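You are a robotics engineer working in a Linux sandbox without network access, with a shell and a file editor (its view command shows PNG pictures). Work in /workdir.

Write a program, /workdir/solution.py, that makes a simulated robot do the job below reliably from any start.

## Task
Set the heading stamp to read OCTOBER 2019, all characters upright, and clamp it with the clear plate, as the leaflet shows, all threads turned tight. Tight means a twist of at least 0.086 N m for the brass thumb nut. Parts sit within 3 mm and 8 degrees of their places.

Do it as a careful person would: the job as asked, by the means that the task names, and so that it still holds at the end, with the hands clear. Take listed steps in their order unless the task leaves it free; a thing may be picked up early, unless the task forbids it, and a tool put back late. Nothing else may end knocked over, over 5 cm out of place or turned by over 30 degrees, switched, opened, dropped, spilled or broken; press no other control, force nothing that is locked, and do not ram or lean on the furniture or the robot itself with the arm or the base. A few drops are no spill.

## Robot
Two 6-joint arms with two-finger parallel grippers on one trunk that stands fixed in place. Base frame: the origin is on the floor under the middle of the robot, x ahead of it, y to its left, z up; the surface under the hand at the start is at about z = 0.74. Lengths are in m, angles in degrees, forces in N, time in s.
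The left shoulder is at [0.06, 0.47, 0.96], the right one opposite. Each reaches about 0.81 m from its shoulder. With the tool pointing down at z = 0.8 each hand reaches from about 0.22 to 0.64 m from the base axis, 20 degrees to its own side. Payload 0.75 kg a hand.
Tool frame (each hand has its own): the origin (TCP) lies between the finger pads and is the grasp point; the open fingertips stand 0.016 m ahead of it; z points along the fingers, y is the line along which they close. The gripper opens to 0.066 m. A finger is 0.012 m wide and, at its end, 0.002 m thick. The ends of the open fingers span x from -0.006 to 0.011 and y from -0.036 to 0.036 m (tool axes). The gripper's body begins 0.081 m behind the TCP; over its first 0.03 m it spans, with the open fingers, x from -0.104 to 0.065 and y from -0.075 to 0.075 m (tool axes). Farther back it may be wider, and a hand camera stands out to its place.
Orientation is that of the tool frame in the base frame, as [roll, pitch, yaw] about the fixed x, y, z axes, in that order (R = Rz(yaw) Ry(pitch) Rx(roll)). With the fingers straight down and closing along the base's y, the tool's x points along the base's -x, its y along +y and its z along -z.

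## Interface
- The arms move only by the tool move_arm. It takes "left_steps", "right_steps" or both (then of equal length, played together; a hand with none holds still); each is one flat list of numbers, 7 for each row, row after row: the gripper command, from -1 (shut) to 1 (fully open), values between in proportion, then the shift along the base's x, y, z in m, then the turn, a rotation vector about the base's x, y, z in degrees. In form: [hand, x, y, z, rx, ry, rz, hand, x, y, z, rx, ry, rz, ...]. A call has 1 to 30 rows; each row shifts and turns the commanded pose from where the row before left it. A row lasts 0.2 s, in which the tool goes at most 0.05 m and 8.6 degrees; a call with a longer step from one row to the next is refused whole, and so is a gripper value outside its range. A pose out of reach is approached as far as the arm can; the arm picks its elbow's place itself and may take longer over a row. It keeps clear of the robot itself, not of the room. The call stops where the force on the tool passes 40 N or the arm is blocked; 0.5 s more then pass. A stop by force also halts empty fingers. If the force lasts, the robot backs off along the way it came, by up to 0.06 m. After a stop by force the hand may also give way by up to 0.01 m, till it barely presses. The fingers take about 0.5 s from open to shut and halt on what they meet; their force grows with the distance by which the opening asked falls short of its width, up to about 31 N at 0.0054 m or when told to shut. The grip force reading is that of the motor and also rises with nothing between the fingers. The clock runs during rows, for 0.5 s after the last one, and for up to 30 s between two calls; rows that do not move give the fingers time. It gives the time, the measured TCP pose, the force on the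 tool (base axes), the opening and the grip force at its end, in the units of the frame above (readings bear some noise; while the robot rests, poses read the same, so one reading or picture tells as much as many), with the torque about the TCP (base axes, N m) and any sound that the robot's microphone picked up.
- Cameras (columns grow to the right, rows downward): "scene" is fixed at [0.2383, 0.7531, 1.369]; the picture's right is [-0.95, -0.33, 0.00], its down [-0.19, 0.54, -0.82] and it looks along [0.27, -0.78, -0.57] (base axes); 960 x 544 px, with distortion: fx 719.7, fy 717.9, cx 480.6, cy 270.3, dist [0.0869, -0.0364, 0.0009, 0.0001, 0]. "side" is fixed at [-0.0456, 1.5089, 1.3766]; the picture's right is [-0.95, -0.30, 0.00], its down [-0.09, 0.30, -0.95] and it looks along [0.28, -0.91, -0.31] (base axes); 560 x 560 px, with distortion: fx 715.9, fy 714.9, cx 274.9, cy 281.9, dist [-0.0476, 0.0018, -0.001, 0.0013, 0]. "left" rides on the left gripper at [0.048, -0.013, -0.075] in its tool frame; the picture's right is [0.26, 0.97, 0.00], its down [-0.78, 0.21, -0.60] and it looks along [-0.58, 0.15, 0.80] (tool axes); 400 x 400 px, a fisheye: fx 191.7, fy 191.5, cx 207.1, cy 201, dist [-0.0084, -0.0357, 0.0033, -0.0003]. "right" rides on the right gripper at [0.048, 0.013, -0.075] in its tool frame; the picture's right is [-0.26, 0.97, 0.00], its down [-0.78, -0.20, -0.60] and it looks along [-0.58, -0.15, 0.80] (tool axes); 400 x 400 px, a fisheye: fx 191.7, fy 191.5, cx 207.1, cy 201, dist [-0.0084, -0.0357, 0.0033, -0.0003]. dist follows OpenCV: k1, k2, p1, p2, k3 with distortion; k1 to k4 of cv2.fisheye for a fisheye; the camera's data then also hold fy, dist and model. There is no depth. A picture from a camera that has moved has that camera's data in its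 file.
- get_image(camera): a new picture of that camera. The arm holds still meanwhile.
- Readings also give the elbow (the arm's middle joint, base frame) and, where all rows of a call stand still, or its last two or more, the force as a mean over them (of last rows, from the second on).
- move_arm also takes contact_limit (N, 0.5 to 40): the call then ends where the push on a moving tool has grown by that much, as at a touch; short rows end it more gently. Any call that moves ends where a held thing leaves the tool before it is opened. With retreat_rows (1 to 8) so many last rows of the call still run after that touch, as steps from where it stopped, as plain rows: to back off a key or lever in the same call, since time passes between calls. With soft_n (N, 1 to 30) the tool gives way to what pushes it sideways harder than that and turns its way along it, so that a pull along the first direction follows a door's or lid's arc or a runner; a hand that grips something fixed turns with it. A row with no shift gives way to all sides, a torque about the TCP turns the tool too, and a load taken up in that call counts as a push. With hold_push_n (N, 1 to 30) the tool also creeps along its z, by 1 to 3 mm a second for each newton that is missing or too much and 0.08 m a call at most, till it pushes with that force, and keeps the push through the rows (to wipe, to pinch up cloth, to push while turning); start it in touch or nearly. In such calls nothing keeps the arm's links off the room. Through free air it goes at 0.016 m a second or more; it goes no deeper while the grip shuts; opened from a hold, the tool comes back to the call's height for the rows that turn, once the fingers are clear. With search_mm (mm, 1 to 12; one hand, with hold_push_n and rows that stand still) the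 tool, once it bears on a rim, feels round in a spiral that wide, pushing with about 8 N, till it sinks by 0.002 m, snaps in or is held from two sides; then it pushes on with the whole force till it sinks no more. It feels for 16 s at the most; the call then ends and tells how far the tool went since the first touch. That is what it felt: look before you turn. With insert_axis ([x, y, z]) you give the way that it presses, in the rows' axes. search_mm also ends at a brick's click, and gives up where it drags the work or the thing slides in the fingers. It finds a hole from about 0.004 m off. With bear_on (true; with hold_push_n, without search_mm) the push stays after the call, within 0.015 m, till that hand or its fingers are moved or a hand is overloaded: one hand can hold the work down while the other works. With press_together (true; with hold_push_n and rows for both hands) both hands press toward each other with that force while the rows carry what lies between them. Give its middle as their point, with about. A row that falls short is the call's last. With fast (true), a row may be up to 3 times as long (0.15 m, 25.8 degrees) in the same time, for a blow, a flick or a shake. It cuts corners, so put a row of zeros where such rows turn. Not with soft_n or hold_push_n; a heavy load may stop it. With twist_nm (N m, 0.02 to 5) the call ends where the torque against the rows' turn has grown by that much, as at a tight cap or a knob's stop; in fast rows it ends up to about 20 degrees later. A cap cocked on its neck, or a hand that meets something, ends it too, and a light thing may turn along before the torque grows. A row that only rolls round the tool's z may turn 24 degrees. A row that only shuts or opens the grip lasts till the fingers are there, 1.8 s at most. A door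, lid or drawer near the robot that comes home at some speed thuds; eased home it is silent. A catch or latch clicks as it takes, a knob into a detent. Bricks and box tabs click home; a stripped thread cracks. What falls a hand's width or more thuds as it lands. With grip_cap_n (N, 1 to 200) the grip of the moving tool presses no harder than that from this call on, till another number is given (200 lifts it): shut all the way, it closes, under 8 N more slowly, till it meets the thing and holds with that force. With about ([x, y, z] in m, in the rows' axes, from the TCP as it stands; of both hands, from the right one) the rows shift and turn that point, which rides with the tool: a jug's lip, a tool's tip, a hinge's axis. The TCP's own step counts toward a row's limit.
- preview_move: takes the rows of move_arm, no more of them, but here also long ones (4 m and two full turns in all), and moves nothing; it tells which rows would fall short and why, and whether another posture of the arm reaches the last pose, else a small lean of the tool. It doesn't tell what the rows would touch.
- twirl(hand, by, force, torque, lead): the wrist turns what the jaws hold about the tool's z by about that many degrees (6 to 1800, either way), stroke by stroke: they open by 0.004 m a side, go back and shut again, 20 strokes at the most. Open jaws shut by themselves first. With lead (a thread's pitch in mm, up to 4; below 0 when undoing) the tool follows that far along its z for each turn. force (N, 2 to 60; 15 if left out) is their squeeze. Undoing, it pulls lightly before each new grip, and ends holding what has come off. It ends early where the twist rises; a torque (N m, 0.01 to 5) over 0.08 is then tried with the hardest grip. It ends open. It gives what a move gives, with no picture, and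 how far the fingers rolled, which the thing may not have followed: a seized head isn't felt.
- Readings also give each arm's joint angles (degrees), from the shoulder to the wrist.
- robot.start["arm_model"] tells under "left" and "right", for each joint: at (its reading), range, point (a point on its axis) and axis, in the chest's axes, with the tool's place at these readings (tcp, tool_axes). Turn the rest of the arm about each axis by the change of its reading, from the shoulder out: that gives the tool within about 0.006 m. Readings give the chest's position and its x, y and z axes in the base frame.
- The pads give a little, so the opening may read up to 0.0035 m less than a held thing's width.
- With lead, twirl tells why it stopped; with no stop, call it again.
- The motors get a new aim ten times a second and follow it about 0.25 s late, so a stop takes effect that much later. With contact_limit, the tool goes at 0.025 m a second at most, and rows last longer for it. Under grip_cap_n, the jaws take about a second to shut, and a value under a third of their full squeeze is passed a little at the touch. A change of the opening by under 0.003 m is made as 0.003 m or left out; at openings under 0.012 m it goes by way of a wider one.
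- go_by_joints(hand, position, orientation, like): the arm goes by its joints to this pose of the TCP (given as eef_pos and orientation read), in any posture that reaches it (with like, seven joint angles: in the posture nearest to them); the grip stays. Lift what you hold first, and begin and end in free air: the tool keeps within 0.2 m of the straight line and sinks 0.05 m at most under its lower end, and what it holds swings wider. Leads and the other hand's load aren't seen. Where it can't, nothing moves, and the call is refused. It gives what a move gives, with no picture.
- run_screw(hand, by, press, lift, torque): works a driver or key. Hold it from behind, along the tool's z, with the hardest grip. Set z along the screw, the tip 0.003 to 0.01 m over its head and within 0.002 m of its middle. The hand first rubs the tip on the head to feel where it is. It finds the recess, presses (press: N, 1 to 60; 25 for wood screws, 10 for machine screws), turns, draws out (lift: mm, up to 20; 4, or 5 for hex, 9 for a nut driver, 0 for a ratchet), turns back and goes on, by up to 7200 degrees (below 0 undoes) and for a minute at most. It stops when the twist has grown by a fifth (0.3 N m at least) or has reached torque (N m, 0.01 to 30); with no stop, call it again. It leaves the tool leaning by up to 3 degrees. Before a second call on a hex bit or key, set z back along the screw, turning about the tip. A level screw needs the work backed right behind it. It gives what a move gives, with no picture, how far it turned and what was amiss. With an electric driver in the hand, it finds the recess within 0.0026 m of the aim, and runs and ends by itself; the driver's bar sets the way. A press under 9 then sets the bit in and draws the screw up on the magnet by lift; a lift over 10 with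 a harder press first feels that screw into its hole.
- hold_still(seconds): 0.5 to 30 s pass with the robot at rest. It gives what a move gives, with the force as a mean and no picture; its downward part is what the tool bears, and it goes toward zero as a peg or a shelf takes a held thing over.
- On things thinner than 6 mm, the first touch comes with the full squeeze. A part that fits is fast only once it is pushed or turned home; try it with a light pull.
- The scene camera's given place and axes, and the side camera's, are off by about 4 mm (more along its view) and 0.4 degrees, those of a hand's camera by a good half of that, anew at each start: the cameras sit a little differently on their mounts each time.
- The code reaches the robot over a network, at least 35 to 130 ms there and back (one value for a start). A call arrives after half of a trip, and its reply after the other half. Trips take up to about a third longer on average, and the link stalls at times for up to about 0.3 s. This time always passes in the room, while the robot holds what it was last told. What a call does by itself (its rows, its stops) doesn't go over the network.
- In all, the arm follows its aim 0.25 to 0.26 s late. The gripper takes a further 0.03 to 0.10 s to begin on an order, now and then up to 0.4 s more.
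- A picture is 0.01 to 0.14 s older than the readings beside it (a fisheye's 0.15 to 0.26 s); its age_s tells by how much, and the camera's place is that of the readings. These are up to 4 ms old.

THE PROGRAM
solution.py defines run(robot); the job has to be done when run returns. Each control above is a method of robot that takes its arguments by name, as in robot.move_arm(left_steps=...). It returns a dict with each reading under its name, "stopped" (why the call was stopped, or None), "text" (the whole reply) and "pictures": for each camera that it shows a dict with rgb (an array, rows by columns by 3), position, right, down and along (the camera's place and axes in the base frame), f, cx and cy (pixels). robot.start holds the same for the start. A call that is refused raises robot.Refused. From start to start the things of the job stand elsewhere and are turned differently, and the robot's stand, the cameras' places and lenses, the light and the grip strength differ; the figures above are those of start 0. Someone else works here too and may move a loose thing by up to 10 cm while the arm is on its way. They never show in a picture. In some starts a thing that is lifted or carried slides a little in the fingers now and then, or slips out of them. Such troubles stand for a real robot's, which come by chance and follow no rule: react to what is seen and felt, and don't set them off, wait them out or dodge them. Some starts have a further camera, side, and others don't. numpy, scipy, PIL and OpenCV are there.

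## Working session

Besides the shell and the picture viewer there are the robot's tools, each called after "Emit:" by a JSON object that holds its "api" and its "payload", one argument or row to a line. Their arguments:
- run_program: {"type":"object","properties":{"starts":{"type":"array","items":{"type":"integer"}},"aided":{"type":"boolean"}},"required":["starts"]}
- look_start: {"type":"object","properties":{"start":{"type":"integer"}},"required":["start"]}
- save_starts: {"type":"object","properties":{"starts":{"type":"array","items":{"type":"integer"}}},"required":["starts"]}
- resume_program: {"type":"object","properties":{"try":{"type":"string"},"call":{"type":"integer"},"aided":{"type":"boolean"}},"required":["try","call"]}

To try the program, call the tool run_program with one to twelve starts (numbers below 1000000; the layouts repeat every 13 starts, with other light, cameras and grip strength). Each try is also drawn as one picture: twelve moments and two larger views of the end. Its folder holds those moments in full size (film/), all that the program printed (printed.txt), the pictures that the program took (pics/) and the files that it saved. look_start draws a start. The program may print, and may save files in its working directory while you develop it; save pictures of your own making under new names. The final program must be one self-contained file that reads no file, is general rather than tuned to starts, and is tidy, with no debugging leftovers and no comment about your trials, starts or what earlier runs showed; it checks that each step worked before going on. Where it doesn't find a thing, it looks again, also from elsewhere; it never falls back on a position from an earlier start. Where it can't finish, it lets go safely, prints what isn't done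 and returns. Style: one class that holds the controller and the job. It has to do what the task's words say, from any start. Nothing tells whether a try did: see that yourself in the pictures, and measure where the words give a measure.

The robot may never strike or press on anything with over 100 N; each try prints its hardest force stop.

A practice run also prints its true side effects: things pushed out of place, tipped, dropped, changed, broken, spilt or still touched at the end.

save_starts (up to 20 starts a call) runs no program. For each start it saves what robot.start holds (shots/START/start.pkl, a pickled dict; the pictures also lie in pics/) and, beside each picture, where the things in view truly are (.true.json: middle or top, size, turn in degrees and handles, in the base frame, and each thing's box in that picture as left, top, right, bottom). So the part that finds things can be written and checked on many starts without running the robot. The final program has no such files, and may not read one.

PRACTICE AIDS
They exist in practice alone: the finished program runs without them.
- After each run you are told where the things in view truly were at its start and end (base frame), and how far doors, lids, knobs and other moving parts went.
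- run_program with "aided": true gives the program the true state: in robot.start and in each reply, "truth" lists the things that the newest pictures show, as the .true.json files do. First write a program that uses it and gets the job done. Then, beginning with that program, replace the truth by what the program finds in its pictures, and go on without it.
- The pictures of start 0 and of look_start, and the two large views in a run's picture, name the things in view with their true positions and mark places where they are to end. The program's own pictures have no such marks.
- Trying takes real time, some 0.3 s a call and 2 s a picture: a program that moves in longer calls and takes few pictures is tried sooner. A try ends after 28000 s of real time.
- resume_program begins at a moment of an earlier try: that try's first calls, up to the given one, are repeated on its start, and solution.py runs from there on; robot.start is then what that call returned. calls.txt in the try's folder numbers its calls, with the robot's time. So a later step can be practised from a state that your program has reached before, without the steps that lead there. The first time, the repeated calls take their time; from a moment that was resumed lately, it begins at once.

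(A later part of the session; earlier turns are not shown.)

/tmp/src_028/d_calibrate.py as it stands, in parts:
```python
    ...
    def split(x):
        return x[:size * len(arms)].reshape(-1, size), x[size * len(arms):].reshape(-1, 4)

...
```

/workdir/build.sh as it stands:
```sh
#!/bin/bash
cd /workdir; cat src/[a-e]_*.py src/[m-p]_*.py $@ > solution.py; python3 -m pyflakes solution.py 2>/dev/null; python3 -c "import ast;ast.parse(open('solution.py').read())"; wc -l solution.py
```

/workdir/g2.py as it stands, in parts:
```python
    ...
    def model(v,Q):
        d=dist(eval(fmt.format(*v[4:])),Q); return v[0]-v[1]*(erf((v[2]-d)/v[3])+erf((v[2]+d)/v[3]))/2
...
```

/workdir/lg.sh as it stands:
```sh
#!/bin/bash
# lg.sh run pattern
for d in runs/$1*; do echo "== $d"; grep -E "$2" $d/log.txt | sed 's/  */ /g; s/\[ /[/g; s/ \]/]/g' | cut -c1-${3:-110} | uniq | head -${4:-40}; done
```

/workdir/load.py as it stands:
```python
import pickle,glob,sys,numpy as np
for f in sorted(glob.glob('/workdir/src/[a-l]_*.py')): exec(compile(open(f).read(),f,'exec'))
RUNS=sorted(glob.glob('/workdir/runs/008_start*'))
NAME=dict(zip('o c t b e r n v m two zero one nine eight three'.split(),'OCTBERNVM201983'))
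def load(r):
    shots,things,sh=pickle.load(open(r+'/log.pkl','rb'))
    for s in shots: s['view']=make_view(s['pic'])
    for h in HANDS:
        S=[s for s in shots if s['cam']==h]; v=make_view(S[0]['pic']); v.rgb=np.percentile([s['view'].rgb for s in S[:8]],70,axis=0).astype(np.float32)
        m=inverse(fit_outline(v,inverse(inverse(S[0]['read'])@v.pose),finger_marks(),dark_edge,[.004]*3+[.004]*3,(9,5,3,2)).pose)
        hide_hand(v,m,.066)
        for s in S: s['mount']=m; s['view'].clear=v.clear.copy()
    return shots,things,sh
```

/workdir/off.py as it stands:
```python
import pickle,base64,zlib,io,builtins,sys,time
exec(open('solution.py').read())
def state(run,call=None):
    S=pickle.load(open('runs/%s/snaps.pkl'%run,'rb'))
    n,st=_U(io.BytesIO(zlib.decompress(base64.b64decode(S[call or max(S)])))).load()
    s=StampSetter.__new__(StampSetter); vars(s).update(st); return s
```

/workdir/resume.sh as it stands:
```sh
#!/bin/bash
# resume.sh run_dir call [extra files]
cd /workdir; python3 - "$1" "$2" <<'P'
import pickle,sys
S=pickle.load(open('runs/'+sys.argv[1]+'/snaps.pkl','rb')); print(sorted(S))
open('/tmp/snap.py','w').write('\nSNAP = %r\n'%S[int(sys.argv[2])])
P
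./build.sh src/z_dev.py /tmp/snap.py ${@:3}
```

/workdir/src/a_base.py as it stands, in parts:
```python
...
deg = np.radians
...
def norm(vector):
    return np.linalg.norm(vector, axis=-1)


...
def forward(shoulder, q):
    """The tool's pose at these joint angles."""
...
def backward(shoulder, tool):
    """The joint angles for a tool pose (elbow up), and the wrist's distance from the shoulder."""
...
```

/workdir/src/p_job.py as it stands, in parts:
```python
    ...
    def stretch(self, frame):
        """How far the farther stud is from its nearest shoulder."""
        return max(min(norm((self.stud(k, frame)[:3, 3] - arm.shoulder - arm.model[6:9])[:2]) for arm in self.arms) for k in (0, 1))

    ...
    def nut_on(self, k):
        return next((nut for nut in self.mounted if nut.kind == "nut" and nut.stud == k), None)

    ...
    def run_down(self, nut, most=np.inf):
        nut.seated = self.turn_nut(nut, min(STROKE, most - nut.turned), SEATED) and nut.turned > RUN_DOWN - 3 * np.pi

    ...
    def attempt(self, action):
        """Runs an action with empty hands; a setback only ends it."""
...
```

Emit:
{"api": "run_program", "payload": {
  "starts": [43,46,47,49,50,51],
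  "aided": true
}}

```text
start 43: the program ran to its end; ended at 1231 s after 528 calls; force stops 0; side effects: none; picture: runs/035_start43/film.png
truly, at the start (base frame, m): stamp frame middle [0.414, -0.106, 0.765], turned 51.0 degrees; letter o peg middle [0.397, 0.043, 0.756], turned 121.0 degrees; letter c peg middle [0.538, -0.048, 0.756], turned -67.0 degrees; letter t peg middle [0.554, 0.269, 0.756], turned 157.0 degrees; letter o peg middle [0.426, 0.2, 0.756], turned -175.0 degrees; letter b peg middle [0.65, 0.029, 0.756], turned 149.0 degrees; letter e peg middle [0.617, 0.071, 0.756], turned -4.0 degrees; letter r peg middle [0.559, -0.09, 0.756], turned -156.0 degrees; figure two peg middle [0.399, -0.393, 0.748], turned 78.0 degrees; figure zero peg middle [0.6, -0.381, 0.756], turned -56.0 degrees; figure one peg middle [0.388, -0.32, 0.756], turned -133.0 degrees; figure nine peg middle [0.467, -0.276, 0.756], turned 69.0 degrees; clear clamp plate middle [0.623, -0.146, 0.753], turned -95.0 degrees; brass thumb nut middle [0.542, -0.2, 0.747], turned 32.0 degrees; brass thumb nut middle [0.342, -0.279, 0.747], turned -73.0 degrees; figure eight peg middle [0.501, -0.339, 0.764], turned -92.0 degrees
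truly, at the end (base frame, m): stamp frame middle [0.394, -0.126, 0.765], turned 51.0 degrees; letter o peg middle [0.341, -0.162, 0.758], turned 50.0 degrees; letter c peg middle [0.355, -0.146, 0.758], turned 50.0 degrees; letter t peg middle [0.367, -0.13, 0.758], turned 51.0 degrees; letter o peg middle [0.38, -0.115, 0.758], turned 50.0 degrees; letter b peg middle [0.393, -0.098, 0.758], turned 51.0 degrees; letter e peg middle [0.407, -0.083, 0.758], turned 50.0 degrees; letter r peg middle [0.419, -0.067, 0.758], turned 51.0 degrees; figure two peg middle [0.386, -0.272, 0.748], turned -118.0 degrees; figure zero peg middle [0.6, -0.381, 0.756], turned -56.0 degrees; figure one peg middle [0.388, -0.32, 0.756], turned -133.0 degrees; figure nine peg middle [0.472, -0.285, 0.756], turned 66.0 degrees; clear clamp plate middle [0.623, -0.146, 0.753], turned -95.0 degrees; brass thumb nut middle [0.542, -0.2, 0.747], turned 32.0 degrees; brass thumb nut middle [0.34, -0.281, 0.747], turned -72.0 degrees; figure three peg middle [0.499, -0.423, 0.764], turned 178.0 degrees

start 46: the program ran to its end; ended at 1669 s after 644 calls; force stops 0; side effects: none; picture: runs/035_start46/film.png
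truly, at the start (base frame, m): stamp frame middle [0.505, -0.109, 0.765], turned -92.0 degrees; letter o peg middle [0.672, -0.074, 0.756], turned 75.0 degrees; letter c peg middle [0.397, -0.128, 0.756], turned -133.0 degrees; letter t peg middle [0.677, -0.168, 0.756], turned 61.0 degrees; letter o peg middle [0.359, 0.279, 0.756], turned -86.0 degrees; letter b peg middle [0.423, -0.085, 0.756], turned 54.0 degrees; letter e peg middle [0.388, 0.103, 0.756], turned -93.0 degrees; letter r peg middle [0.397, 0.003, 0.756], turned -174.0 degrees; figure two peg middle [0.326, -0.146, 0.756], turned -60.0 degrees; figure zero peg middle [0.413, -0.223, 0.756], turned 66.0 degrees; figure one peg middle [0.572, -0.363, 0.756], turned -46.0 degrees; figure nine peg middle [0.545, -0.495, 0.756], turned -97.0 degrees; clear clamp plate middle [0.595, -0.12, 0.753], turned -90.0 degrees; brass thumb nut middle [0.631, -0.302, 0.747], turned -10.0 degrees; brass thumb nut middle [0.619, -0.45, 0.747], turned -70.0 degrees; letter m peg middle [0.478, 0.053, 0.764], turned -90.0 degrees
truly, at the end (base frame, m): stamp frame middle [0.474, -0.14, 0.765], turned -73.0 degrees; letter o peg middle [0.474, -0.076, 0.758], turned -74.0 degrees; letter c peg middle [0.48, -0.095, 0.758], turned -73.0 degrees; letter t peg middle [0.486, -0.115, 0.758], turned -73.0 degrees; letter o peg middle [0.492, -0.134, 0.758], turned -73.0 degrees; letter b peg middle [0.497, -0.155, 0.758], turned -73.0 degrees; letter e peg middle [0.503, -0.173, 0.758], turned -73.0 degrees; letter r peg middle [0.509, -0.193, 0.758], turned -73.0 degrees; figure two peg middle [0.448, -0.115, 0.758], turned -73.0 degrees; figure zero peg middle [0.455, -0.135, 0.758], turned -73.0 degrees;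 figure one peg middle [0.46, -0.155, 0.758], turned -74.0 degrees; figure nine peg middle [0.466, -0.174, 0.758], turned -73.0 degrees; clear clamp plate middle [0.474, -0.141, 0.788], turned -73.0 degrees; brass thumb nut middle [0.45, -0.058, 0.788], turned 144.0 degrees; brass thumb nut middle [0.499, -0.221, 0.788], turned -151.0 degrees; figure three peg middle [0.501, -0.377, 0.764], turned 180.0 degrees

start 47: the program ran to its end; ended at 1632 s after 659 calls; force stops 0; side effects: none; picture: runs/035_start47/film.png
truly, at the start (base frame, m): stamp frame middle [0.435, -0.097, 0.765], turned -8.0 degrees; letter o peg middle [0.473, 0.251, 0.756], turned -129.0 degrees; letter c peg middle [0.326, 0.133, 0.756], turned 6.0 degrees; letter t peg middle [0.513, 0.215, 0.756], turned 150.0 degrees; letter o peg middle [0.604, 0.13, 0.756], turned 35.0 degrees; letter b peg middle [0.426, 0.069, 0.756], turned -120.0 degrees; letter e peg middle [0.343, -0.009, 0.756], turned -155.0 degrees; letter r peg middle [0.653, -0.044, 0.756], turned -11.0 degrees; figure two peg middle [0.625, -0.284, 0.756], turned 86.0 degrees; figure zero peg middle [0.385, -0.341, 0.756], turned -146.0 degrees; figure one peg middle [0.642, -0.413, 0.756], turned -151.0 degrees; figure nine peg middle [0.491, -0.178, 0.756], turned -77.0 degrees; clear clamp plate middle [0.593, -0.153, 0.753], turned -90.0 degrees; brass thumb nut middle [0.458, -0.456, 0.747], turned -81.0 degrees; brass thumb nut middle [0.555, -0.356, 0.747], turned 171.0 degrees; figure eight peg middle [0.501, -0.293, 0.764], turned -90.0 degrees
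truly, at the end (base frame, m): stamp frame middle [0.424, -0.089, 0.765], turned -14.0 degrees; letter o peg middle [0.428, -0.072, 0.758], turned -13.0 degrees; letter c peg middle [0.389, -0.062, 0.758], turned -14.0 degrees; letter t peg middle [0.409, -0.067, 0.758], turned -13.0 degrees; letter o peg middle [0.369, -0.058, 0.758], turned -14.0 degrees; letter b peg middle [0.449, -0.076, 0.758], turned -14.0 degrees; letter e peg middle [0.468, -0.081, 0.758], turned -14.0 degrees; letter r peg middle [0.489, -0.086, 0.758], turned -14.0 degrees; figure two peg middle [0.391, -0.1, 0.758], turned -14.0 degrees; figure zero peg middle [0.41, -0.105, 0.758], turned -13.0 degrees; figure one peg middle [0.431, -0.109, 0.758], turned -14.0 degrees; figure nine peg middle [0.45, -0.114, 0.758], turned -14.0 degrees; clear clamp plate middle [0.424, -0.089, 0.788], turned -14.0 degrees; brass thumb nut middle [0.507, -0.109, 0.792], turned -108.0 degrees; brass thumb nut middle [0.342, -0.07, 0.788], turned 133.0 degrees; figure three peg middle [0.501, -0.377, 0.764], turned 180.0 degrees

start 49: the program ran to its end; ended at 1014 s after 397 calls; force stops 0; side effects: none; picture: runs/035_start49/film.png
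truly, at the start (base frame, m): stamp frame middle [0.494, -0.017, 0.765], turned -88.0 degrees; letter o peg middle [0.641, -0.051, 0.756], turned -2.0 degrees; letter c peg middle [0.325, -0.034, 0.756], turned -147.0 degrees; letter t peg middle [0.455, 0.359, 0.756], turned -74.0 degrees; letter o peg middle [0.406, -0.109, 0.756], turned -164.0 degrees; letter b peg middle [0.314, 0.115, 0.756], turned 72.0 degrees; letter e peg middle [0.61, 0.255, 0.756], turned 43.0 degrees; letter r peg middle [0.516, 0.335, 0.756], turned 102.0 degrees; figure two peg middle [0.617, -0.234, 0.756], turned 58.0 degrees; figure zero peg middle [0.352, -0.117, 0.756], turned 146.0 degrees; figure one peg middle [0.556, -0.14, 0.756], turned -89.0 degrees; figure nine peg middle [0.578, -0.206, 0.756], turned -40.0 degrees; clear clamp plate middle [0.637, 0.092, 0.753], turned -90.0 degrees; brass thumb nut middle [0.597, -0.335, 0.747], turned -67.0 degrees; brass thumb nut middle [0.417, -0.019, 0.747], turned 107.0 degrees; letter m peg middle [0.478, 0.153, 0.764], turned -90.0 degrees
truly, at the end (base frame, m): stamp frame middle [0.502, 0.001, 0.765], turned -93.0 degrees; letter o peg middle [0.519, 0.0, 0.758], turned -93.0 degrees; letter c peg middle [0.522, 0.041, 0.758], turned -92.0 degrees; letter t peg middle [0.521, 0.021, 0.758], turned -92.0 degrees; letter o peg middle [0.523, 0.062, 0.758], turned -93.0 degrees; letter b peg middle [0.519, -0.02, 0.758], turned -93.0 degrees; letter e peg middle [0.518, -0.04, 0.758], turned -93.0 degrees; letter r peg middle [0.516, -0.061, 0.758], turned -94.0 degrees; figure two peg middle [0.485, 0.033, 0.758], turned -91.0 degrees; figure zero peg middle [0.485, 0.013, 0.758], turned -93.0 degrees; figure one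 peg middle [0.484, -0.008, 0.758], turned -93.0 degrees; figure nine peg middle [0.482, -0.029, 0.758], turned -94.0 degrees; clear clamp plate middle [0.501, 0.002, 0.788], turned -93.0 degrees; brass thumb nut middle [0.597, -0.335, 0.747], turned -67.0 degrees; brass thumb nut middle [0.447, 0.059, 0.747], turned 113.0 degrees; figure three peg middle [0.501, -0.277, 0.764], turned -180.0 degrees

start 50: the program ran to its end; ended at 1500 s after 559 calls; force stops 0; side effects: none; picture: runs/035_start50/film.png
truly, at the start (base frame, m): stamp frame middle [0.405, -0.11, 0.765], turned -39.0 degrees; letter o peg middle [0.355, 0.055, 0.756], turned 94.0 degrees; letter c peg middle [0.565, -0.054, 0.756], turned 23.0 degrees; letter t peg middle [0.596, 0.056, 0.756], turned -9.0 degrees; letter o peg middle [0.396, 0.024, 0.756], turned -86.0 degrees; letter b peg middle [0.472, 0.21, 0.756], turned -92.0 degrees; letter e peg middle [0.374, 0.105, 0.756], turned -103.0 degrees; letter r peg middle [0.622, 0.007, 0.756], turned -33.0 degrees; figure two peg middle [0.612, -0.455, 0.756], turned -106.0 degrees; figure zero peg middle [0.352, -0.232, 0.756], turned -11.0 degrees; figure one peg middle [0.535, -0.141, 0.756], turned -2.0 degrees; figure nine peg middle [0.305, -0.411, 0.756], turned 150.0 degrees; clear clamp plate middle [0.652, -0.17, 0.753], turned -91.0 degrees; brass thumb nut middle [0.572, -0.108, 0.747], turned 22.0 degrees; brass thumb nut middle [0.576, -0.332, 0.747], turned 31.0 degrees; figure three peg middle [0.501, -0.377, 0.764], turned 180.0 degrees
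truly, at the end (base frame, m): stamp frame middle [0.406, -0.108, 0.765], turned -38.0 degrees; letter o peg middle [0.417, -0.094, 0.758], turned -38.0 degrees; letter c peg middle [0.385, -0.069, 0.758], turned -38.0 degrees; letter t peg middle [0.401, -0.081, 0.758], turned -38.0 degrees; letter o peg middle [0.369, -0.057, 0.758], turned -38.0 degrees; letter b peg middle [0.433, -0.107, 0.758], turned -38.0 degrees; letter e peg middle [0.449, -0.119, 0.758], turned -38.0 degrees; letter r peg middle [0.465, -0.131, 0.758], turned -38.0 degrees; figure two peg middle [0.37, -0.104, 0.758], turned -39.0 degrees; figure zero peg middle [0.386, -0.117, 0.758], turned -38.0 degrees; figure one peg middle [0.403, -0.128, 0.758], turned -38.0 degrees; figure nine peg middle [0.419, -0.141, 0.758], turned -38.0 degrees; clear clamp plate middle [0.406, -0.108, 0.788], turned -38.0 degrees; brass thumb nut middle [0.339, -0.056, 0.788], turned -124.0 degrees; brass thumb nut middle [0.473, -0.161, 0.788], turned 78.0 degrees; figure three peg middle [0.501, -0.377, 0.764], turned 180.0 degrees

start 51: the program ran to its end; ended at 1957 s after 774 calls; force stops 0; side effects: none; picture: runs/035_start51/film.png
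truly, at the start (base frame, m): stamp frame middle [0.367, -0.054, 0.765], turned -117.0 degrees; letter o peg middle [0.514, 0.071, 0.748], turned 89.0 degrees; letter c peg middle [0.639, 0.017, 0.756], turned -132.0 degrees; letter t peg middle [0.639, -0.182, 0.756], turned -108.0 degrees; letter o peg middle [0.475, 0.052, 0.756], turned 44.0 degrees; letter b peg middle [0.308, 0.139, 0.756], turned -86.0 degrees; letter e peg middle [0.475, 0.351, 0.756], turned -89.0 degrees; letter r peg middle [0.268, 0.107, 0.756], turned -67.0 degrees; figure two peg middle [0.509, -0.129, 0.756], turned -180.0 degrees; figure zero peg middle [0.385, -0.344, 0.756], turned 43.0 degrees; figure one peg middle [0.394, -0.211, 0.756], turned 105.0 degrees; figure nine peg middle [0.298, -0.19, 0.756], turned -96.0 degrees; clear clamp plate middle [0.58, -0.015, 0.753], turned -88.0 degrees; brass thumb nut middle [0.56, -0.275, 0.747], turned -110.0 degrees; brass thumb nut middle [0.316, -0.268, 0.747], turned -146.0 degrees; letter m peg middle [0.509, 0.151, 0.764], turned -84.0 degrees
truly, at the end (base frame, m): stamp frame middle [0.373, -0.05, 0.765], turned -116.0 degrees; letter o peg middle [0.39, -0.058, 0.758], turned -116.0 degrees; letter c peg middle [0.407, -0.021, 0.758], turned -116.0 degrees; letter t peg middle [0.398, -0.04, 0.758], turned -116.0 degrees; letter o peg middle [0.416, -0.003, 0.758], turned -116.0 degrees; letter b peg middle [0.38, -0.076, 0.758], turned -116.0 degrees; letter e peg middle [0.371, -0.094, 0.758], turned -116.0 degrees; letter r peg middle [0.362, -0.113, 0.758], turned -116.0 degrees; figure two peg middle [0.37, -0.014, 0.758], turned -116.0 degrees; figure zero peg middle [0.361, -0.033, 0.758], turned -116.0 degrees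; figure one peg middle [0.352, -0.051, 0.758], turned -116.0 degrees; figure nine peg middle [0.343, -0.069, 0.758], turned -116.0 degrees; clear clamp plate middle [0.373, -0.05, 0.788], turned 64.0 degrees; brass thumb nut middle [0.336, -0.126, 0.788], turned 33.0 degrees; brass thumb nut middle [0.41, 0.026, 0.788], turned -88.0 degrees; figure three peg middle [0.501, -0.277, 0.764], turned 180.0 degrees
```

```bash
cd /workdir; ./lg.sh 035 "Setback|Not done|Done|Trace|Error" 150 14; sed -n '/setting peg 8/,$p' runs/035_start43/log.txt | grep -v -e 'frame \[' | cut -c1-120 | head -50
```

```text
== runs/035_start43
[299] Setback: the peg isn't where it was
[350] Setback: the fingers don't get down to their grip
[359] Setback: the peg isn't where it was
[380] Setback: the fingers don't get down to their grip
[398] Setback: the fingers don't get down to their grip
[416] Setback: the fingers don't get down to their grip
[434] Setback: the fingers don't get down to their grip
[452] Setback: the fingers don't get down to their grip
[470] Setback: the fingers don't get down to their grip
[488] Setback: the fingers don't get down to their grip
[506] Setback: the fingers don't get down to their grip
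[524] Setback: the fingers don't get down to their grip
[528] Not done: setting peg 8, 2, and what follows it.
== runs/035_start46
[86] Setback: the plate isn't where it was
[518] Setback: the fingers don't get down to their grip
[530] Setback: the fingers don't get down to their grip
[542] Setback: the fingers don't get down to their grip
[570] Setback: the fingers don't get down to their grip
[582] Setback: the fingers don't get down to their grip
[594] Setback: the fingers don't get down to their grip
[606] Setback: the fingers don't get down to their grip
[618] Setback: the fingers don't get down to their grip
[630] Setback: the fingers don't get down to their grip
[642] Setback: the fingers don't get down to their grip
[644] Not done: seating nut 2, and what follows it.
== runs/035_start47
[306] Setback: things have moved around the peg
[465] Setback: the fingers don't get down to their grip
[477] Setback: the fingers don't get down to their grip
[489] Setback: the fingers don't get down to their grip
[501] Setback: the fingers don't get down to their grip
[513] Setback: the fingers don't get down to their grip
[525] Setback: the fingers don't get down to their grip
[537] Setback: the fingers don't get down to their grip
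[549] Setback: the fingers don't get down to their grip
[561] Setback: the fingers don't get down to their grip
[573] Setback: the fingers don't get down to their grip
[585] Setback: the fingers don't get down to their grip
[597] Setback: the fingers don't get down to their grip
[609] Setback: the fingers don't get down to their grip
== runs/035_start49
[62] Setback: there is no room to draw the frame nearer
[219] Setback: the fingers don't get down to their grip
[395] Setback: there is no room to draw the frame nearer
[397] Not done: drawing the frame nearer, and what follows it.
== runs/035_start50
[312] Setback: the plate isn't where it was
[559] Done.
== runs/035_start51
[120] Setback: the frame has moved out of reach
[138] Setback: the frame has moved out of reach
[200] Setback: the peg isn't where it was
[774] Done.
[284] setting peg 8, 2 685.5
[299] Setback: the peg isn't where it was
[307]    descended [ 0.4 -0.3 -0.9]
[308]    took right peg None width 0.0148 lean 0 room 0.03
[311]    set down [ 0.432 -0.187] [-0.2  0.3 -0.1]
[324]    descended [-0.4  0.1 -1.4]
[325]    took right peg None width 0.0148 lean 35 room 0.001
[329]    set down [ 0.42 -0.26] [ 0.3 -0.9  0.3]
[342]    descended [-10.8  -2.4  -7.6]
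[345]    descended [-11.2  -6.   -6.6]
[348]    descended [-10.6  -5.2  -4.5]
[350] Setback: the fingers don't get down to their grip
[359] Setback: the peg isn't where it was
[372]    descended [-7.6 -5.6 -2.2]
[375]    descended [-9.5 -3.3 -2.3]
[378]    descended [-9.6 -4.  -2.4]
[380] Setback: the fingers don't get down to their grip
[390]    descended [-9.7 -6.4 -4.3]
[393]    descended [-10.1  -6.2  -4.3]
[396]    descended [-10.3  -5.9  -4. ]
[398] Setback: the fingers don't get down to their grip
[408]    descended [-11.2  -5.5  -4.2]
[411]    descended [-8.7 -6.6 -4.1]
[414]    descended [-9.3 -6.  -4.3]
[416] Setback: the fingers don't get down to their grip
[426]    descended [-10.1  -6.1  -4.2]
[429]    descended [-9.1 -5.6 -4.2]
[432]    descended [-9.  -6.5 -4.4]
[434] Setback: the fingers don't get down to their grip
[444]    descended [-9.8 -6.2 -4.4]
[447]    descended [-9.4 -7.1 -4.5]
[450]    descended [-10.8  -6.3  -4.3]
[452] Setback: the fingers don't get down to their grip
[462]    descended [-10.4  -6.8  -4.3]
[465]    descended [-10.5  -6.3  -4.1]
[468]    descended [-10.5  -5.6  -4.3]
[470] Setback: the fingers don't get down to their grip
[480]    descended [-10.3  -5.8  -4.6]
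[483]    descended [-9.6 -7.6 -4.5]
[486]    descended [-9.7 -5.8 -4.5]
[488] Setback: the fingers don't get down to their grip
[498]    descended [-10.7  -8.3  -4.6]
[501]    descended [-10.3  -7.4  -4.5]
[504]    descended [-10.   -6.6  -4.6]
[506] Setback: the fingers don't get down to their grip
[516]    descended [-9.8 -8.4 -4.4]
[519]    descended [-9.8 -6.9 -4.6]
[522]    descended [-9.7 -7.5 -4.4]
[524] Setback: the fingers don't get down to their grip
[528] Not done: setting peg 8, 2, and what follows it.
```

```bash
cd /workdir && sed -n '/starting nut 1/,$p' runs/035_start47/log.txt | grep -v -e 'frame \[' -e descended | sed 's/  */ /g' | cut -c1-120 | head -70; echo; sed -n '/laying the plate/,$p' runs/035_start49/log.txt | sed 's/  */ /g' | cut -c1-150 | head -60
```

```text
[353] starting nut 1 871.6
[360] took right nut None width 0.0179 lean 0 room 0.018
[365] nut peck [ 0.5 0.5 -2.2] [1.8, -0.3, 8.4]
[367] nut roll [ 0.3 0.6 -3. ] [6.9, 10.0, -3.1] None
[369] running nut 1 down 917.1
[373] sits nut [0.5 0.9] 0.72 1.0
[377] stroke 0 0.06 599 300 False 0.0179 [-0.3 2.8 -3.7] [-81.0, 149.0] 
[383] sits nut [-0.1 1.5] 0.73 1.0
[387] stroke 0 0.06 898 299 False 0.0179 [-0.4 0.4 -5.9] [-81.0, -152.0] 
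[393] sits nut [-0.2 0.1] 0.7 0.99
[397] stroke 0 0.06 1198 300 False 0.0173 [-0.4 0.3 -5.7] [-81.0, -93.0] 
[403] sits nut [ 0.3 -0.5] 0.73 1.0
[407] stroke 0 0.06 1497 299 False 0.0179 [-0.6 -0.2 -6.5] [-81.0, -31.0] 
[413] sits nut [-0.2 -0. ] 0.7 1.0
[417] stroke 0 0.06 1797 300 False 0.0179 [-0.2 1.3 -5.5] [-81.0, 29.0] 
[423] sits nut [0. 0.7] 0.7 1.0
[427] stroke 0 0.06 2051 255 False 0.0173 [-1.8 3.9 -3.6] [-81.0, 133.0] 
[429] starting nut 2 1109.9
[434] took right nut None width 0.0176 lean 0 room 0.029
[438] nut peck [ 2. -1. -2.7] [7.2, 5.2, 7.6]
[440] nut roll [ 0.9 -1.3 -3.4] [18.7, 14.7, -3.0] None
[442] running nut 2 down 1149.1
[446] sits nut [ 1.8 -2.2] 0.72 1.0
[450] stroke 1 0.06 599 300 False 0.0179 [-1.7 -3.3 -6.2] [-118.0, 132.0] 
[456] sits nut [-0.3 -2.6] 0.7 0.99
[465] Setback: the fingers don't get down to their grip
[468] sits nut [-0.2 -0. ] 0.72 1.0
[477] Setback: the fingers don't get down to their grip
[480] sits nut [ 0.2 -0.1] 0.73 1.0
[489] Setback: the fingers don't get down to their grip
[492] sits nut [-0.2 0.1] 0.67 0.95
[501] Setback: the fingers don't get down to their grip
[504] sits nut [ 0.2 -0.1] 0.7 0.98
[513] Setback: the fingers don't get down to their grip
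[516] sits nut [ 0.2 -0.1] 0.7 0.98
[525] Setback: the fingers don't get down to their grip
[528] sits nut [-0. 0.2] 0.7 0.97
[537] Setback: the fingers don't get down to their grip
[540] sits nut [-0.2 0.1] 0.69 0.96
[549] Setback: the fingers don't get down to their grip
[552] sits nut [ 0.2 -0.1] 0.65 0.94
[561] Setback: the fingers don't get down to their grip
[564] sits nut [0. 0.] 0.65 0.93
[573] Setback: the fingers don't get down to their grip
[576] sits nut [-0.2 0.1] 0.66 0.95
[585] Setback: the fingers don't get down to their grip
[588] sits nut [ 0.2 -0.1] 0.66 0.95
[597] Setback: the fingers don't get down to their grip
[600] sits nut [-0.2 -0. ] 0.67 0.97
[609] Setback: the fingers don't get down to their grip
[612] sits nut [0.1 0.4] 0.64 0.94
[621] Setback: the fingers don't get down to their grip
[624] sits nut [0.1 0.2] 0.73 1.0
[633] Setback: the fingers don't get down to their grip
[636] sits nut [-0.1 -0.5] 0.69 0.99
[645] Setback: the fingers don't get down to their grip
[648] sits nut [-0.2 0.1] 0.7 0.96
[657] Setback: the fingers don't get down to their grip
[659] Not done: running nut 2 down, and what follows it.

[371] laying the plate on 946.0
[373] frame [-4. 2.2] -0.06
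[377] descended [-0.6 0.6 1.1]
[378] took left plate None width 0.0147 lean 36 room 0.009
[381] frame [ 3. -6.7] 0.43
[381] frame [2.8 1.9] 0.16
[384] frame [-2.9 -2.7] -0.15
[384] frame [-2.6 2. ] 0.12
[387] frame [ 2.8 -1.8] -0.03
[387] frame [-2.9 2.1] 0.11
[388] plate peck 36 [[86.0, 2.1, 43.1], [-84.0, 1.9, 42.1]] [-6.4, 10.8, 5.1]
[389] plate seat [[86.5, 2.1, 37.2], [-83.5, 1.9, 36.1]]
[392] frame [ 2.6 -2.2] 0.08
[392] frame [-2.8 1.1] 0.09
[392] sits plate [-2.3 3.9] 0.45 0.93
[395] frame [4.5 4.3] -0.55
[395] sits plate [1.3 0.7] 0.39 1.0
[395] drawing the frame nearer 999.6
[395] Setback: there is no room to draw the frame nearer
[395] Setback: there is no room to draw the frame nearer
[395] Setback: there is no room to draw the frame nearer
[395] Setback: there is no room to draw the frame nearer
[395] Setback: there is no room to draw the frame nearer
[395] Setback: there is no room to draw the frame nearer
[395] Setback: there is no room to draw the frame nearer
[397] Not done: drawing the frame nearer, and what follows it.
```

```bash
cd /workdir && grep -E "^\[(44[6-9]|4[5-8][0-9])\]" runs/035_start47/log.txt | sed 's/  */ /g' | cut -c1-120 | head -24;  grep -E "^\[(49[0-9]|5[0-6][0-9])\]" runs/035_start46/log.txt | sed 's/  */ /g' | cut -c1-120 | head -44; sed -n '455,470p' runs/035_start47/calls.txt | cut -c1-200; cat calls.py | head -20
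```

```text
[446] sits nut [ 1.8 -2.2] 0.72 1.0
[446] frame [ 1.8 -2.2] 0.0
[447] descended [-1.6 -0.4 0.1]
[450] stroke 1 0.06 599 300 False 0.0179 [-1.7 -3.3 -6.2] [-118.0, 132.0] 
[456] sits nut [-0.3 -2.6] 0.7 0.99
[456] frame [-0.3 -2.6] 0.0
[457] descended [-6.5 -1.9 -6.5]
[460] descended [-4.9 -3.9 -6.5]
[463] descended [-8.1 -5.7 -7.1]
[465] Setback: the fingers don't get down to their grip
[468] sits nut [-0.2 -0. ] 0.72 1.0
[468] frame [-0.2 -0. ] 0.0
[469] descended [-7.7 -6.6 -8.1]
[472] descended [-8.8 -7.3 -8.1]
[475] descended [-7. -7. -7.5]
[477] Setback: the fingers don't get down to their grip
[480] sits nut [ 0.2 -0.1] 0.73 1.0
[480] frame [ 0.2 -0.1] 0.0
[481] descended [-6.4 -6.1 -8.2]
[484] descended [-7.7 -7. -8. ]
[487] descended [-8.1 -5.9 -8. ]
[489] Setback: the fingers don't get down to their grip
[490] descended [-0.5 -0.7 -0.3]
[493] stroke 1 0.06 1497 299 False 0.0174 [-0.2 -0.1 -6.3] [144.0, 22.0] 
[499] sits nut [0.4 0.1] 0.68 1.0
[499] frame [0.4 0.1] 0.0
[500] descended [-1.2 -1.2 -2.2]
[503] stroke 1 0.06 1796 299 False 0.0172 [-1. -1. -9.] [144.0, 92.0] 
[509] sits nut [ 0.3 -0.6] 0.7 1.0
[509] frame [ 0.3 -0.6] 0.0
[510] descended [-3.4 -2.4 -3.8]
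[513] descended [-3.4 -2.3 -3.9]
[516] descended [-1.8 -2. -1.9]
[518] Setback: the fingers don't get down to their grip
[521] sits nut [0.2 0.1] 0.68 1.0
[521] frame [0.2 0.1] 0.0
[522] descended [-3.8 -0.8 -1.7]
[525] descended [-2.1 -1.3 -2.4]
[528] descended [-3.9 -0.6 -2.1]
[530] Setback: the fingers don't get down to their grip
[533] sits nut [-0.2 -0.1] 0.69 1.0
[533] frame [-0.2 -0.1] 0.0
[534] descended [-4.1 -1.6 -1.7]
[537] descended [-2.3 -1.6 -3.6]
[540] descended [-2. -1.2 2. ]
[542] Setback: the fingers don't get down to their grip
[545] sits nut [ 0.1 -0.2] 0.67 1.0
[545] frame [ 0.1 -0.2] 0.0
[546] descended [-5. -2.6 -3.6]
[549] descended [-2.5 -1.5 -0.9]
[552] descended [-0.7 -0.3 -2.7]
[555] stroke 1 0.06 2050 254 False 0.0172 [-0.9 -0.5 -9.8] [144.0, -153.0] 
[557] seating nut 2 1477.6
[561] sits nut [ 0.5 -0.7] 0.7 1.0
[561] frame [ 0.5 -0.7] 0.0
[562] descended [-6.5 -4.7 -4. ]
[565] descended [-5.8 -2.9 -4.2]
[568] descended [-6.2 -3.3 -4.1]
455 1196.1 s move_arm
456 1196.2 s get_image
457 1199.5 s move_arm
458 1201.1 s move_arm
459 1203.4 s move_arm
460 1206.6 s move_arm
461 1208.3 s move_arm
462 1210.5 s move_arm
463 1213.7 s move_arm
464 1215.4 s move_arm
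465 1217.6 s move_arm
466 1219.1 s move_arm
467 1221.7 s move_arm
468 1221.8 s get_image
469 1225.1 s move_arm
470 1226.7 s move_arm
import pickle,builtins,sys
exec(open('/workdir/load.py').read()); builtins.Thing=Thing
L=pickle.load(open('/workdir/runs/%s/log.pkl'%sys.argv[1],'rb'))
print(','.join(str(e['call']) for e in L if eval(sys.argv[2],dict(e))))
```

```bash
cd /workdir && cat > t28.py <<'E'
exec(open('off.py').read())
import sys
for run,lo,hi in (('035_start47',400,520),('035_start46',470,600),('035_start43',280,420)):
    S=sorted(pickle.load(open('runs/%s/snaps.pkl'%run,'rb')))
    print(run)
    for c in S:
        if lo<=c<=hi:
            s=state(run,c);a=s.arms[1]
            print(c,'q',np.round(np.degrees(a.q),1),'cmd-q',np.round(np.degrees(a.command-a.q),1),'sag',np.round(np.degrees(a.sag),1),a.in_step,round(backward(a.shoulder,forward(a.shoulder,a.q))[1],3),round(backward(a.shoulder,forward(a.shoulder,a.command))[1],3), s.reply['right_joint angles'][3])
    print(np.round(np.degrees(a.model[:6]),1),np.round(a.model[6:9]*1e3,1), s.stretch(s.frame.pose))
E
python3 t28.py | sed 's/  */ /g'
```

```text
035_start47
409 q [ 56. 33.2 -4.7 -0.3 57.9 150.2] cmd-q [-0.2 -2.1 -1.2 -0. 0.8 0.2] sag [-0.2 -1. -0.7 0. 0.3 -0.1] True 0.483 0.487 85.4
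419 q [ 56. 32.6 -4.5 -0.5 57.4 150.6] cmd-q [-0.2 -2. -0.9 0. 0.6 0. ] sag [-0.1 -1.5 -0.4 -0.2 0.1 0.2] True 0.483 0.486 85.5
429 q [ 55.9 33.9 -7.8 -0.5 60.7 105.9] cmd-q [-0.8 -2.1 -1.1 0.1 0.8 -0.6] sag [-0.4 -1.4 -0.9 -0.1 0.9 -0. ] True 0.493 0.497 82.3
442 q [ 40. 51.4 -39.7 -0.3 74.5 150.3] cmd-q [-0.4 -2.2 -1.3 0.2 0.8 0.1] sag [-0.4 -1.4 -0.8 0. 0.3 0. ] True 0.571 0.573 50.4
452 q [ 40.1 51.5 -39.6 -0.4 75.5 150.5] cmd-q [-0.4 -1.5 -3. 0.1 1.8 -0. ] sag [-0.2 -0.6 -2.5 0. 1.6 0.2] True 0.571 0.576 50.5
465 q [ 39.7 51.4 -35.5 0.2 72.1 -150.1] cmd-q [-0.1 1.3 -4.3 -0.3 2.5 0.6] sag [-0.1 0.6 -2.5 -0.2 2.5 0.5] True 0.563 0.571 54.6
477 q [ 39.8 51.9 -36. -0.3 72.2 -149.5] cmd-q [-0.2 0.8 -3.8 -0.1 2.3 0.2] sag [-0.2 0.1 -2.5 0.1 2.4 0.1] True 0.564 0.571 54.1
489 q [ 39.9 52. -35.1 -0.3 71.8 -149.7] cmd-q [-0.3 1. -4.7 0. 2.8 0.1] sag [-0.3 0.3 -2.5 0.1 2.5 -0. ] True 0.562 0.571 55.0
501 q [ 39.9 52. -34.3 -0.2 71.5 -149.5] cmd-q [-0.2 1.9 -5.5 -0.1 3.2 -0.1] sag [-0.2 1.2 -2.5 0. 2.5 -0.2] True 0.561 0.571 55.7
513 q [ 40. 51.7 -34.3 -0.2 71.5 -149.6] cmd-q [-0.3 1.8 -5.4 0.1 3.1 0.1] sag [-0.4 1.1 -2.5 0.2 2.5 0. ] True 0.561 0.571 55.7
[-0.6 0.2 -0.2 0.2 3.4 -2.3] [ 1.2 -0.8 0.3] 0.5668516895974276
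035_start46
475 q [ 30.2 37.4 -12.6 -1. 64.6 149.9] cmd-q [ 1. -0.7 -2.7 -0.3 1.2 1.4] sag [ 0.9 0.3 -2.2 0.1 0.8 0.9] True 0.508 0.515 77.5
485 q [ 30.1 37.5 -12. -0.9 63.6 149.4] cmd-q [ 0.9 -1. -2.4 -0.1 1. 1. ] sag [ 0.7 0.1 -2. 0.5 0.7 0.4] True 0.506 0.513 77.9
495 q [ 30.1 37.4 -11.8 -0.9 64.2 149.6] cmd-q [ 0.7 -0.9 -2.5 -0.2 0.9 0.9] sag [ 0.6 0.2 -2.1 0.3 0.8 0.3] True 0.505 0.512 78.2
505 q [ 30. 37.9 -12.2 -0.7 64.7 150. ] cmd-q [ 0.8 -0.4 -2.9 -0.3 1.1 1.1] sag [ 0.5 0.7 -2.5 0.3 1.1 0.6] True 0.507 0.515 77.8
518 q [ 30.5 38.6 -11.1 -1.3 61.9 -149.8] cmd-q [ 0.6 1.4 -3.1 0.1 1.5 0.8] sag [ 0.6 0.8 -2.5 0.2 1.6 0.7] True 0.503 0.512 78.9
530 q [ 30.5 38.8 -11.2 -1.2 62.5 -149.5] cmd-q [ 0.5 1.6 -3.2 0.2 1.6 0.6] sag [ 0.5 0.9 -2.5 0.3 1.7 0.5] True 0.504 0.513 78.8
542 q [ 30.5 38.8 -11.2 -1.4 62. -149.6] cmd-q [ 0.7 1.4 -2.8 0.2 1.3 0.8] sag [ 0.7 0.7 -2.5 0.3 1.4 0.7] True 0.503 0.512 78.8
557 q [ 29.8 38.5 -12.2 -0.5 64.5 105.5] cmd-q [ 0.9 -0.6 -3.3 -0.4 1.4 1.2] sag [ 0.6 0.7 -2.5 0.2 1.3 0.7] True 0.507 0.516 77.8
570 q [ 30.5 38.6 -10. -1.3 61.8 -149.4] cmd-q [ 0.6 1.4 -3.2 0.3 1.6 0.7] sag [ 0.6 0.7 -2.5 0.4 1.7 0.6] True 0.5 0.509 80.0
582 q [ 30.6 38.3 -9.9 -1.4 61.2 -149.7] cmd-q [ 0.6 1.5 -3.3 0.5 1.9 0.7] sag [ 0.6 0.8 -2.5 0.7 2.1 0.6] True 0.5 0.509 80.1
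594 q [ 30.6 38.6 -10. -1.4 61.7 -149.1] cmd-q [ 0.7 1.3 -3.2 0.4 1.7 0.6] sag [ 0.6 0.7 -2.5 0.5 1.8 0.5] True 0.5 0.509 80.0
[-0.6 -0.1 0.3 1.3 0.8 2.5] [ 0.3 -1.6 0.4] 0.5640388735710989
035_start43
284 q [ 48.9 48.6 -29.2 -2.6 71.1 1.9] cmd-q [-0.1 -1.6 0.3 -0.2 -0.2 0.1] sag [ 0.2 -1.2 -0.1 -0.3 -0.3 0.2] False 0.55 0.549 60.9
299 q [ 17.1 17.3 29.7 -2.9 44.4 -83.4] cmd-q [ 0.2 0. -0.3 0.1 0.1 -0. ] sag [ 0.2 -0.6 -0.7 0.2 0.2 0.1] True 0.354 0.355 119.7
315 q [35.7 37.7 -7.2 -2.3 61.2 4.6] cmd-q [ 0. -0.2 -0.1 -0. -0.3 -0.3] sag [ 0.2 -0.9 -0.5 -0.3 -0.1 -0.2] True 0.491 0.492 82.8
334 q [28.8 26. 11.9 -2.2 54. 2.2] cmd-q [ 1.7 0.9 -5.5 -0.2 4. 2.1] sag [ 1.7 0.2 -2.5 -0.4 2.5 2.2] True 0.426 0.446 101.9
350 q [ 31. 28. 17. -2. 47.4 -113.9] cmd-q [ 1.6 0. -4.5 0.2 3.7 1.8] sag [ 1.6 -0.6 -2.5 0.3 2.5 1.7] True 0.406 0.424 107.0
359 q [ 34. 23.7 14.9 -2.4 54.8 -83.2] cmd-q [ 1.7 0.5 -5.6 0.2 3.7 1.7] sag [ 1.6 -0.2 -2.5 0.1 2.5 1.8] True 0.415 0.436 105.0
380 q [ 37.2 52.2 -15.5 -15.4 89.2 -14.9] cmd-q [ 1.2 -0.7 -6.2 -0.3 4.6 0.4] sag [ 1.2 -0. -2.5 -0.2 2.5 0.3] True 0.516 0.532 74.6
398 q [ 30.5 28.4 20.7 -2.2 43.1 -39.5] cmd-q [ 2.3 -0.4 -4.2 -0.6 4. 2.9] sag [ 2.2 -1.1 -2.5 -0.5 2.5 2.5] True 0.392 0.408 110.6
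416 q [ 30.9 27.9 21.1 -2.2 43.2 -37.3] cmd-q [ 2.3 -0.4 -4.2 -0.7 3.6 3. ] sag [ 2.2 -1.1 -2.5 -0.6 2.5 2.5] True 0.39 0.406 111.2
[-0.5 -0.2 -0.5 2.4 -0.8 -4.6] [-0.9 -0.4 -2.4] 0.5702050547285601
```

```bash
cd /workdir && cat > t28.py <<'E'
exec(open('off.py').read())
import sys,glob
for run in sorted(glob.glob('runs/03[35]*')):
    run=run[5:]
    S=sorted(pickle.load(open('runs/%s/snaps.pkl'%run,'rb')))
    out=[]
    for c in S:
        s=state(run,c)
        for a in s.arms:
            d=(forward(a.shoulder,a.q+a.sag)-forward(a.shoulder,a.q+deg([0,-1.1,-.5,0,0,0])))[:3,3]*1e3
            if norm(d)>6: out.append('%d%s:%d,%d,%d'%(c,a.name[0],*d))
    print(run,' '.join(out[:14]))
E
python3 t28.py | sed 's/  */ /g'
cat > src/x_text.py <<'E'

def experiment(s):
    send = s.send
    def loud(arm, rows, **o):
        r = send(arm, rows, **o)
        d = (forward(arm.shoulder, arm.command) - forward(arm.shoulder, arm.q))[:3, 3] * 1e3
        t = [l for l in s.reply['text'].split('\n') if not l.startswith(('left_', 'right_', 'chest', 'time_s', 'truth'))]
        print(len(rows), o, np.round(d, 1), np.round(np.degrees(arm.q)), t)
        return r
    s.send = loud
    for _ in range(2):
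        s.attempt(lambda: s.run_down(s.nut_on(1)))
E
./resume.sh 035_start47 442 src/x_text.py
```

```text
033_start0 120l:0,0,-5 471r:-6,1,-1 484r:-8,1,0 487r:-6,0,0 500r:-6,0,0 530r:-5,1,-4
033_start2 150l:1,3,-5 215l:4,3,-4 231l:7,3,2 245l:4,2,-4 261l:7,1,7 306l:-1,0,-6 329l:-1,0,-6 342l:-1,0,-6 356l:-1,0,-6 368l:-1,0,-6 464l:-4,0,-7 474l:-4,0,-7 487l:-4,0,-7 497l:-4,0,-7
033_start4 190l:-1,-1,8
033_start6 422r:-6,1,0 432r:-7,0,0 457r:-7,0,-1 467r:-7,1,-1 480r:-7,2,-1 489r:-6,1,1
035_start43 334r:-4,10,-1 350r:-2,12,4 359r:-4,11,2 380r:-3,7,2 398r:-2,15,7 416r:-1,14,7 434r:-2,15,7 452r:-2,14,6 470r:-2,14,5 488r:-1,14,7 506r:-1,15,8 524r:-1,15,8 528r:1,9,2
035_start46 442r:0,4,-5 455r:0,6,-4 465r:0,7,-3 475r:0,8,-4 485r:0,8,-3 495r:0,6,-3 505r:0,6,-6 518r:-1,5,-7 530r:-1,5,-8 542r:-1,7,-6 557r:0,6,-6 570r:-2,6,-6 582r:-3,5,-7 594r:-2,6,-6
035_start47 75r:0,1,-6 133r:0,0,-6 162l:2,-1,6 197l:1,0,5 197r:-1,-5,-2 442r:3,-2,4 465r:-1,-3,-7 501r:-2,-4,-12 513r:-1,-5,-11 525r:0,-4,-8 537r:-1,-4,-9 549r:-1,-4,-10 561r:-1,-4,-10 573r:-1,-2,-5
035_start49 
035_start50 382r:-3,1,-5 392r:-4,2,-6 465r:-3,-1,-5 475r:-4,0,-4
035_start51 220l:1,-4,-5 259l:-2,-3,-6 616l:0,-1,-5
[62, 75, 89, 104, 118, 133, 147, 162, 176, 197, 211, 226, 244, 257, 272, 297, 306, 323, 340, 353, 369, 379, 389, 399, 409, 419, 429, 442, 452, 465, 477, 489, 501, 513, 525, 537, 549, 561, 573, 585, 597, 609, 621, 633, 645, 659]
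1995 solution.py
```

Emit:
{"api": "resume_program", "payload": {
  "try": "035_start47",
  "call": 442,
  "aided": false
}}

```text
start 47: the program ran to its end; ended at 1219 s after 23 calls; force stops 0; side effects: none; picture: runs/036_start47/film.png
truly, at the start (base frame, m): stamp frame middle [0.435, -0.097, 0.765], turned -8.0 degrees; letter o peg middle [0.473, 0.251, 0.756], turned -129.0 degrees; letter c peg middle [0.326, 0.133, 0.756], turned 6.0 degrees; letter t peg middle [0.513, 0.215, 0.756], turned 150.0 degrees; letter o peg middle [0.604, 0.13, 0.756], turned 35.0 degrees; letter b peg middle [0.426, 0.069, 0.756], turned -120.0 degrees; letter e peg middle [0.343, -0.009, 0.756], turned -155.0 degrees; letter r peg middle [0.653, -0.044, 0.756], turned -11.0 degrees; figure two peg middle [0.625, -0.284, 0.756], turned 86.0 degrees; figure zero peg middle [0.385, -0.341, 0.756], turned -146.0 degrees; figure one peg middle [0.642, -0.413, 0.756], turned -151.0 degrees; figure nine peg middle [0.491, -0.178, 0.756], turned -77.0 degrees; clear clamp plate middle [0.593, -0.153, 0.753], turned -90.0 degrees; brass thumb nut middle [0.458, -0.456, 0.747], turned -81.0 degrees; brass thumb nut middle [0.555, -0.356, 0.747], turned 171.0 degrees; figure eight peg middle [0.501, -0.293, 0.764], turned -90.0 degrees
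truly, at the end (base frame, m): stamp frame middle [0.424, -0.09, 0.765], turned -14.0 degrees; letter o peg middle [0.428, -0.072, 0.758], turned -13.0 degrees; letter c peg middle [0.389, -0.063, 0.758], turned -14.0 degrees; letter t peg middle [0.409, -0.068, 0.758], turned -14.0 degrees; letter o peg middle [0.369, -0.058, 0.758], turned -14.0 degrees; letter b peg middle [0.449, -0.077, 0.758], turned -14.0 degrees; letter e peg middle [0.468, -0.082, 0.758], turned -14.0 degrees; letter r peg middle [0.488, -0.087, 0.758], turned -14.0 degrees; figure two peg middle [0.39, -0.1, 0.758], turned -14.0 degrees; figure zero peg middle [0.41, -0.105, 0.758], turned -13.0 degrees; figure one peg middle [0.43, -0.11, 0.758], turned -13.0 degrees; figure nine peg middle [0.449, -0.115, 0.758], turned -14.0 degrees; clear clamp plate middle [0.424, -0.09, 0.788], turned -14.0 degrees; brass thumb nut middle [0.507, -0.111, 0.791], turned -56.0 degrees; brass thumb nut middle [0.342, -0.07, 0.788], turned 132.0 degrees; letter m peg middle [0.478, 0.053, 0.764], turned -90.0 degrees
```

```bash
cd /workdir; sed 's/  */ /g' runs/036_start47/log.txt | cut -c1-260 | head -40
```

```text
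[443] 30 {} [ 7.7 4.3 32.2] [ 40. 51. -40. -0. 76. -67.] ["right joints allow a turn about the tool's z of: [240.0, -100.0]"]
[444] 12 {} [ 7.7 3.3 25.7] [ 40. 50. -40. -0. 76. -149.] ["right joints allow a turn about the tool's z of: [320.0, -20.0]"]
[445] 10 {} [ 5.3 1.9 10.2] [ 40. 52. -39. -0. 73. -150.] ["right joints allow a turn about the tool's z of: [320.0, -20.0]"]
[446] sits nut [ 1.8 -2. ] 0.72 1.0
[446] frame [ 1.8 -2. ] 0.0
[447] 12 {} [7.3 1.8 9.8] [ 40. 54. -38. -0. 71. -150.] ["right joints allow a turn about the tool's z of: [320.0, -20.0]"]
[447] descended [-3.9 -1.6 -2.7]
[448] 5 {} [11.8 4.6 31.9] [ 40. 52. -39. -0. 75. -150.] ["right joints allow a turn about the tool's z of: [320.0, -20.0]"]
[449] 8 {} [ 6.2 2.8 12.6] [ 40. 53. -40. -0. 74. -150.] ["right joints allow a turn about the tool's z of: [320.0, -20.0]"]
[450] 13 {} [5.5 1.3 8.2] [ 40. 55. -40. -1. 72. -149.] ["right joints allow a turn about the tool's z of: [320.0, -20.0]"]
[450] descended [1. 0.4 2.4]
[451] 1 {} [5.6 1.3 8.6] [ 40. 55. -40. -1. 73. -149.] ["right joints allow a turn about the tool's z of: [320.0, -20.0]"]
[452] 30 {'twist_nm': 0.06} [ 5.1 2.2 23.3] [ 40. 56. -42. -1. 74. 87.] ["right joints allow a turn about the tool's z of: [80.0, -260.0]"]
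[453] 8 {'twist_nm': 0.06} [ 7.8 5.2 23.1] [ 40. 54. -39. -1. 73. 151.] ["right joints allow a turn about the tool's z of: [20.0, -320.0]"]
[453] stroke 1 0.06 600 300 False 0.0176 [-1.4 -1.3 -3.5] [] 
[454] 1 {} [ 9. 4.8 24. ] [ 40. 54. -39. -0. 73. 151.] ["right joints allow a turn about the tool's z of: [20.0, -320.0]"]
[455] 8 {} [ 8. 4.2 29.7] [ 40. 53. -42. -0. 78. 151.] ["right joints allow a turn about the tool's z of: [20.0, -320.0]"]
[456] 30 {} [ 9.5 3.8 30.8] [ 40. 51. -41. -0. 77. -61.] ["right joints allow a turn about the tool's z of: [230.0, -110.0]"]
[457] 13 {} [ 8.9 2.9 27.4] [ 40. 51. -40. -0. 77. -149.] ["right joints allow a turn about the tool's z of: [320.0, -20.0]"]
[458] 10 {} [ 6. -0.5 6.9] [ 40. 52. -40. -0. 75. -150.] ["right joints allow a turn about the tool's z of: [320.0, -20.0]"]
[459] sits nut [-0.6 -3. ] 0.7 1.0
[459] frame [-0.6 -3. ] 0.0
[460] 12 {} [7. 0.4 9.1] [ 40. 53. -36. -0. 69. -149.] ["right joints allow a turn about the tool's z of: [320.0, -20.0]"]
[460] descended [-0.5 -0.6 -2.3]
[461] 1 {} [7.3 0.2 9.3] [ 40. 53. -36. -0. 69. -149.] ["right joints allow a turn about the tool's z of: [320.0, -20.0]"]
[462] 30 {'twist_nm': 0.06} [ 5.7 2. 21.3] [ 40. 54. -37. -1. 69. 87.] ["right joints allow a turn about the tool's z of: [80.0, -260.0]"]
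[463] 8 {'twist_nm': 0.06} [ 8.8 2.5 21.6] [ 40. 53. -36. -0. 69. 150.] ["right joints allow a turn about the tool's z of: [20.0, -320.0]"]
[463] stroke 1 0.06 899 299 False 0.0179 [-0.7 -0.7 -8.7] [] 
[464] 1 {} [ 9. 2.5 21.6] [ 40. 53. -36. -1. 69. 151.] ["right joints allow a turn about the tool's z of: [20.0, -320.0]"]
[465] 8 {} [ 8.5 2.2 28.1] [ 40. 51. -38. -1. 74. 151.] ["right joints allow a turn about the tool's z of: [20.0, -320.0]"]
```

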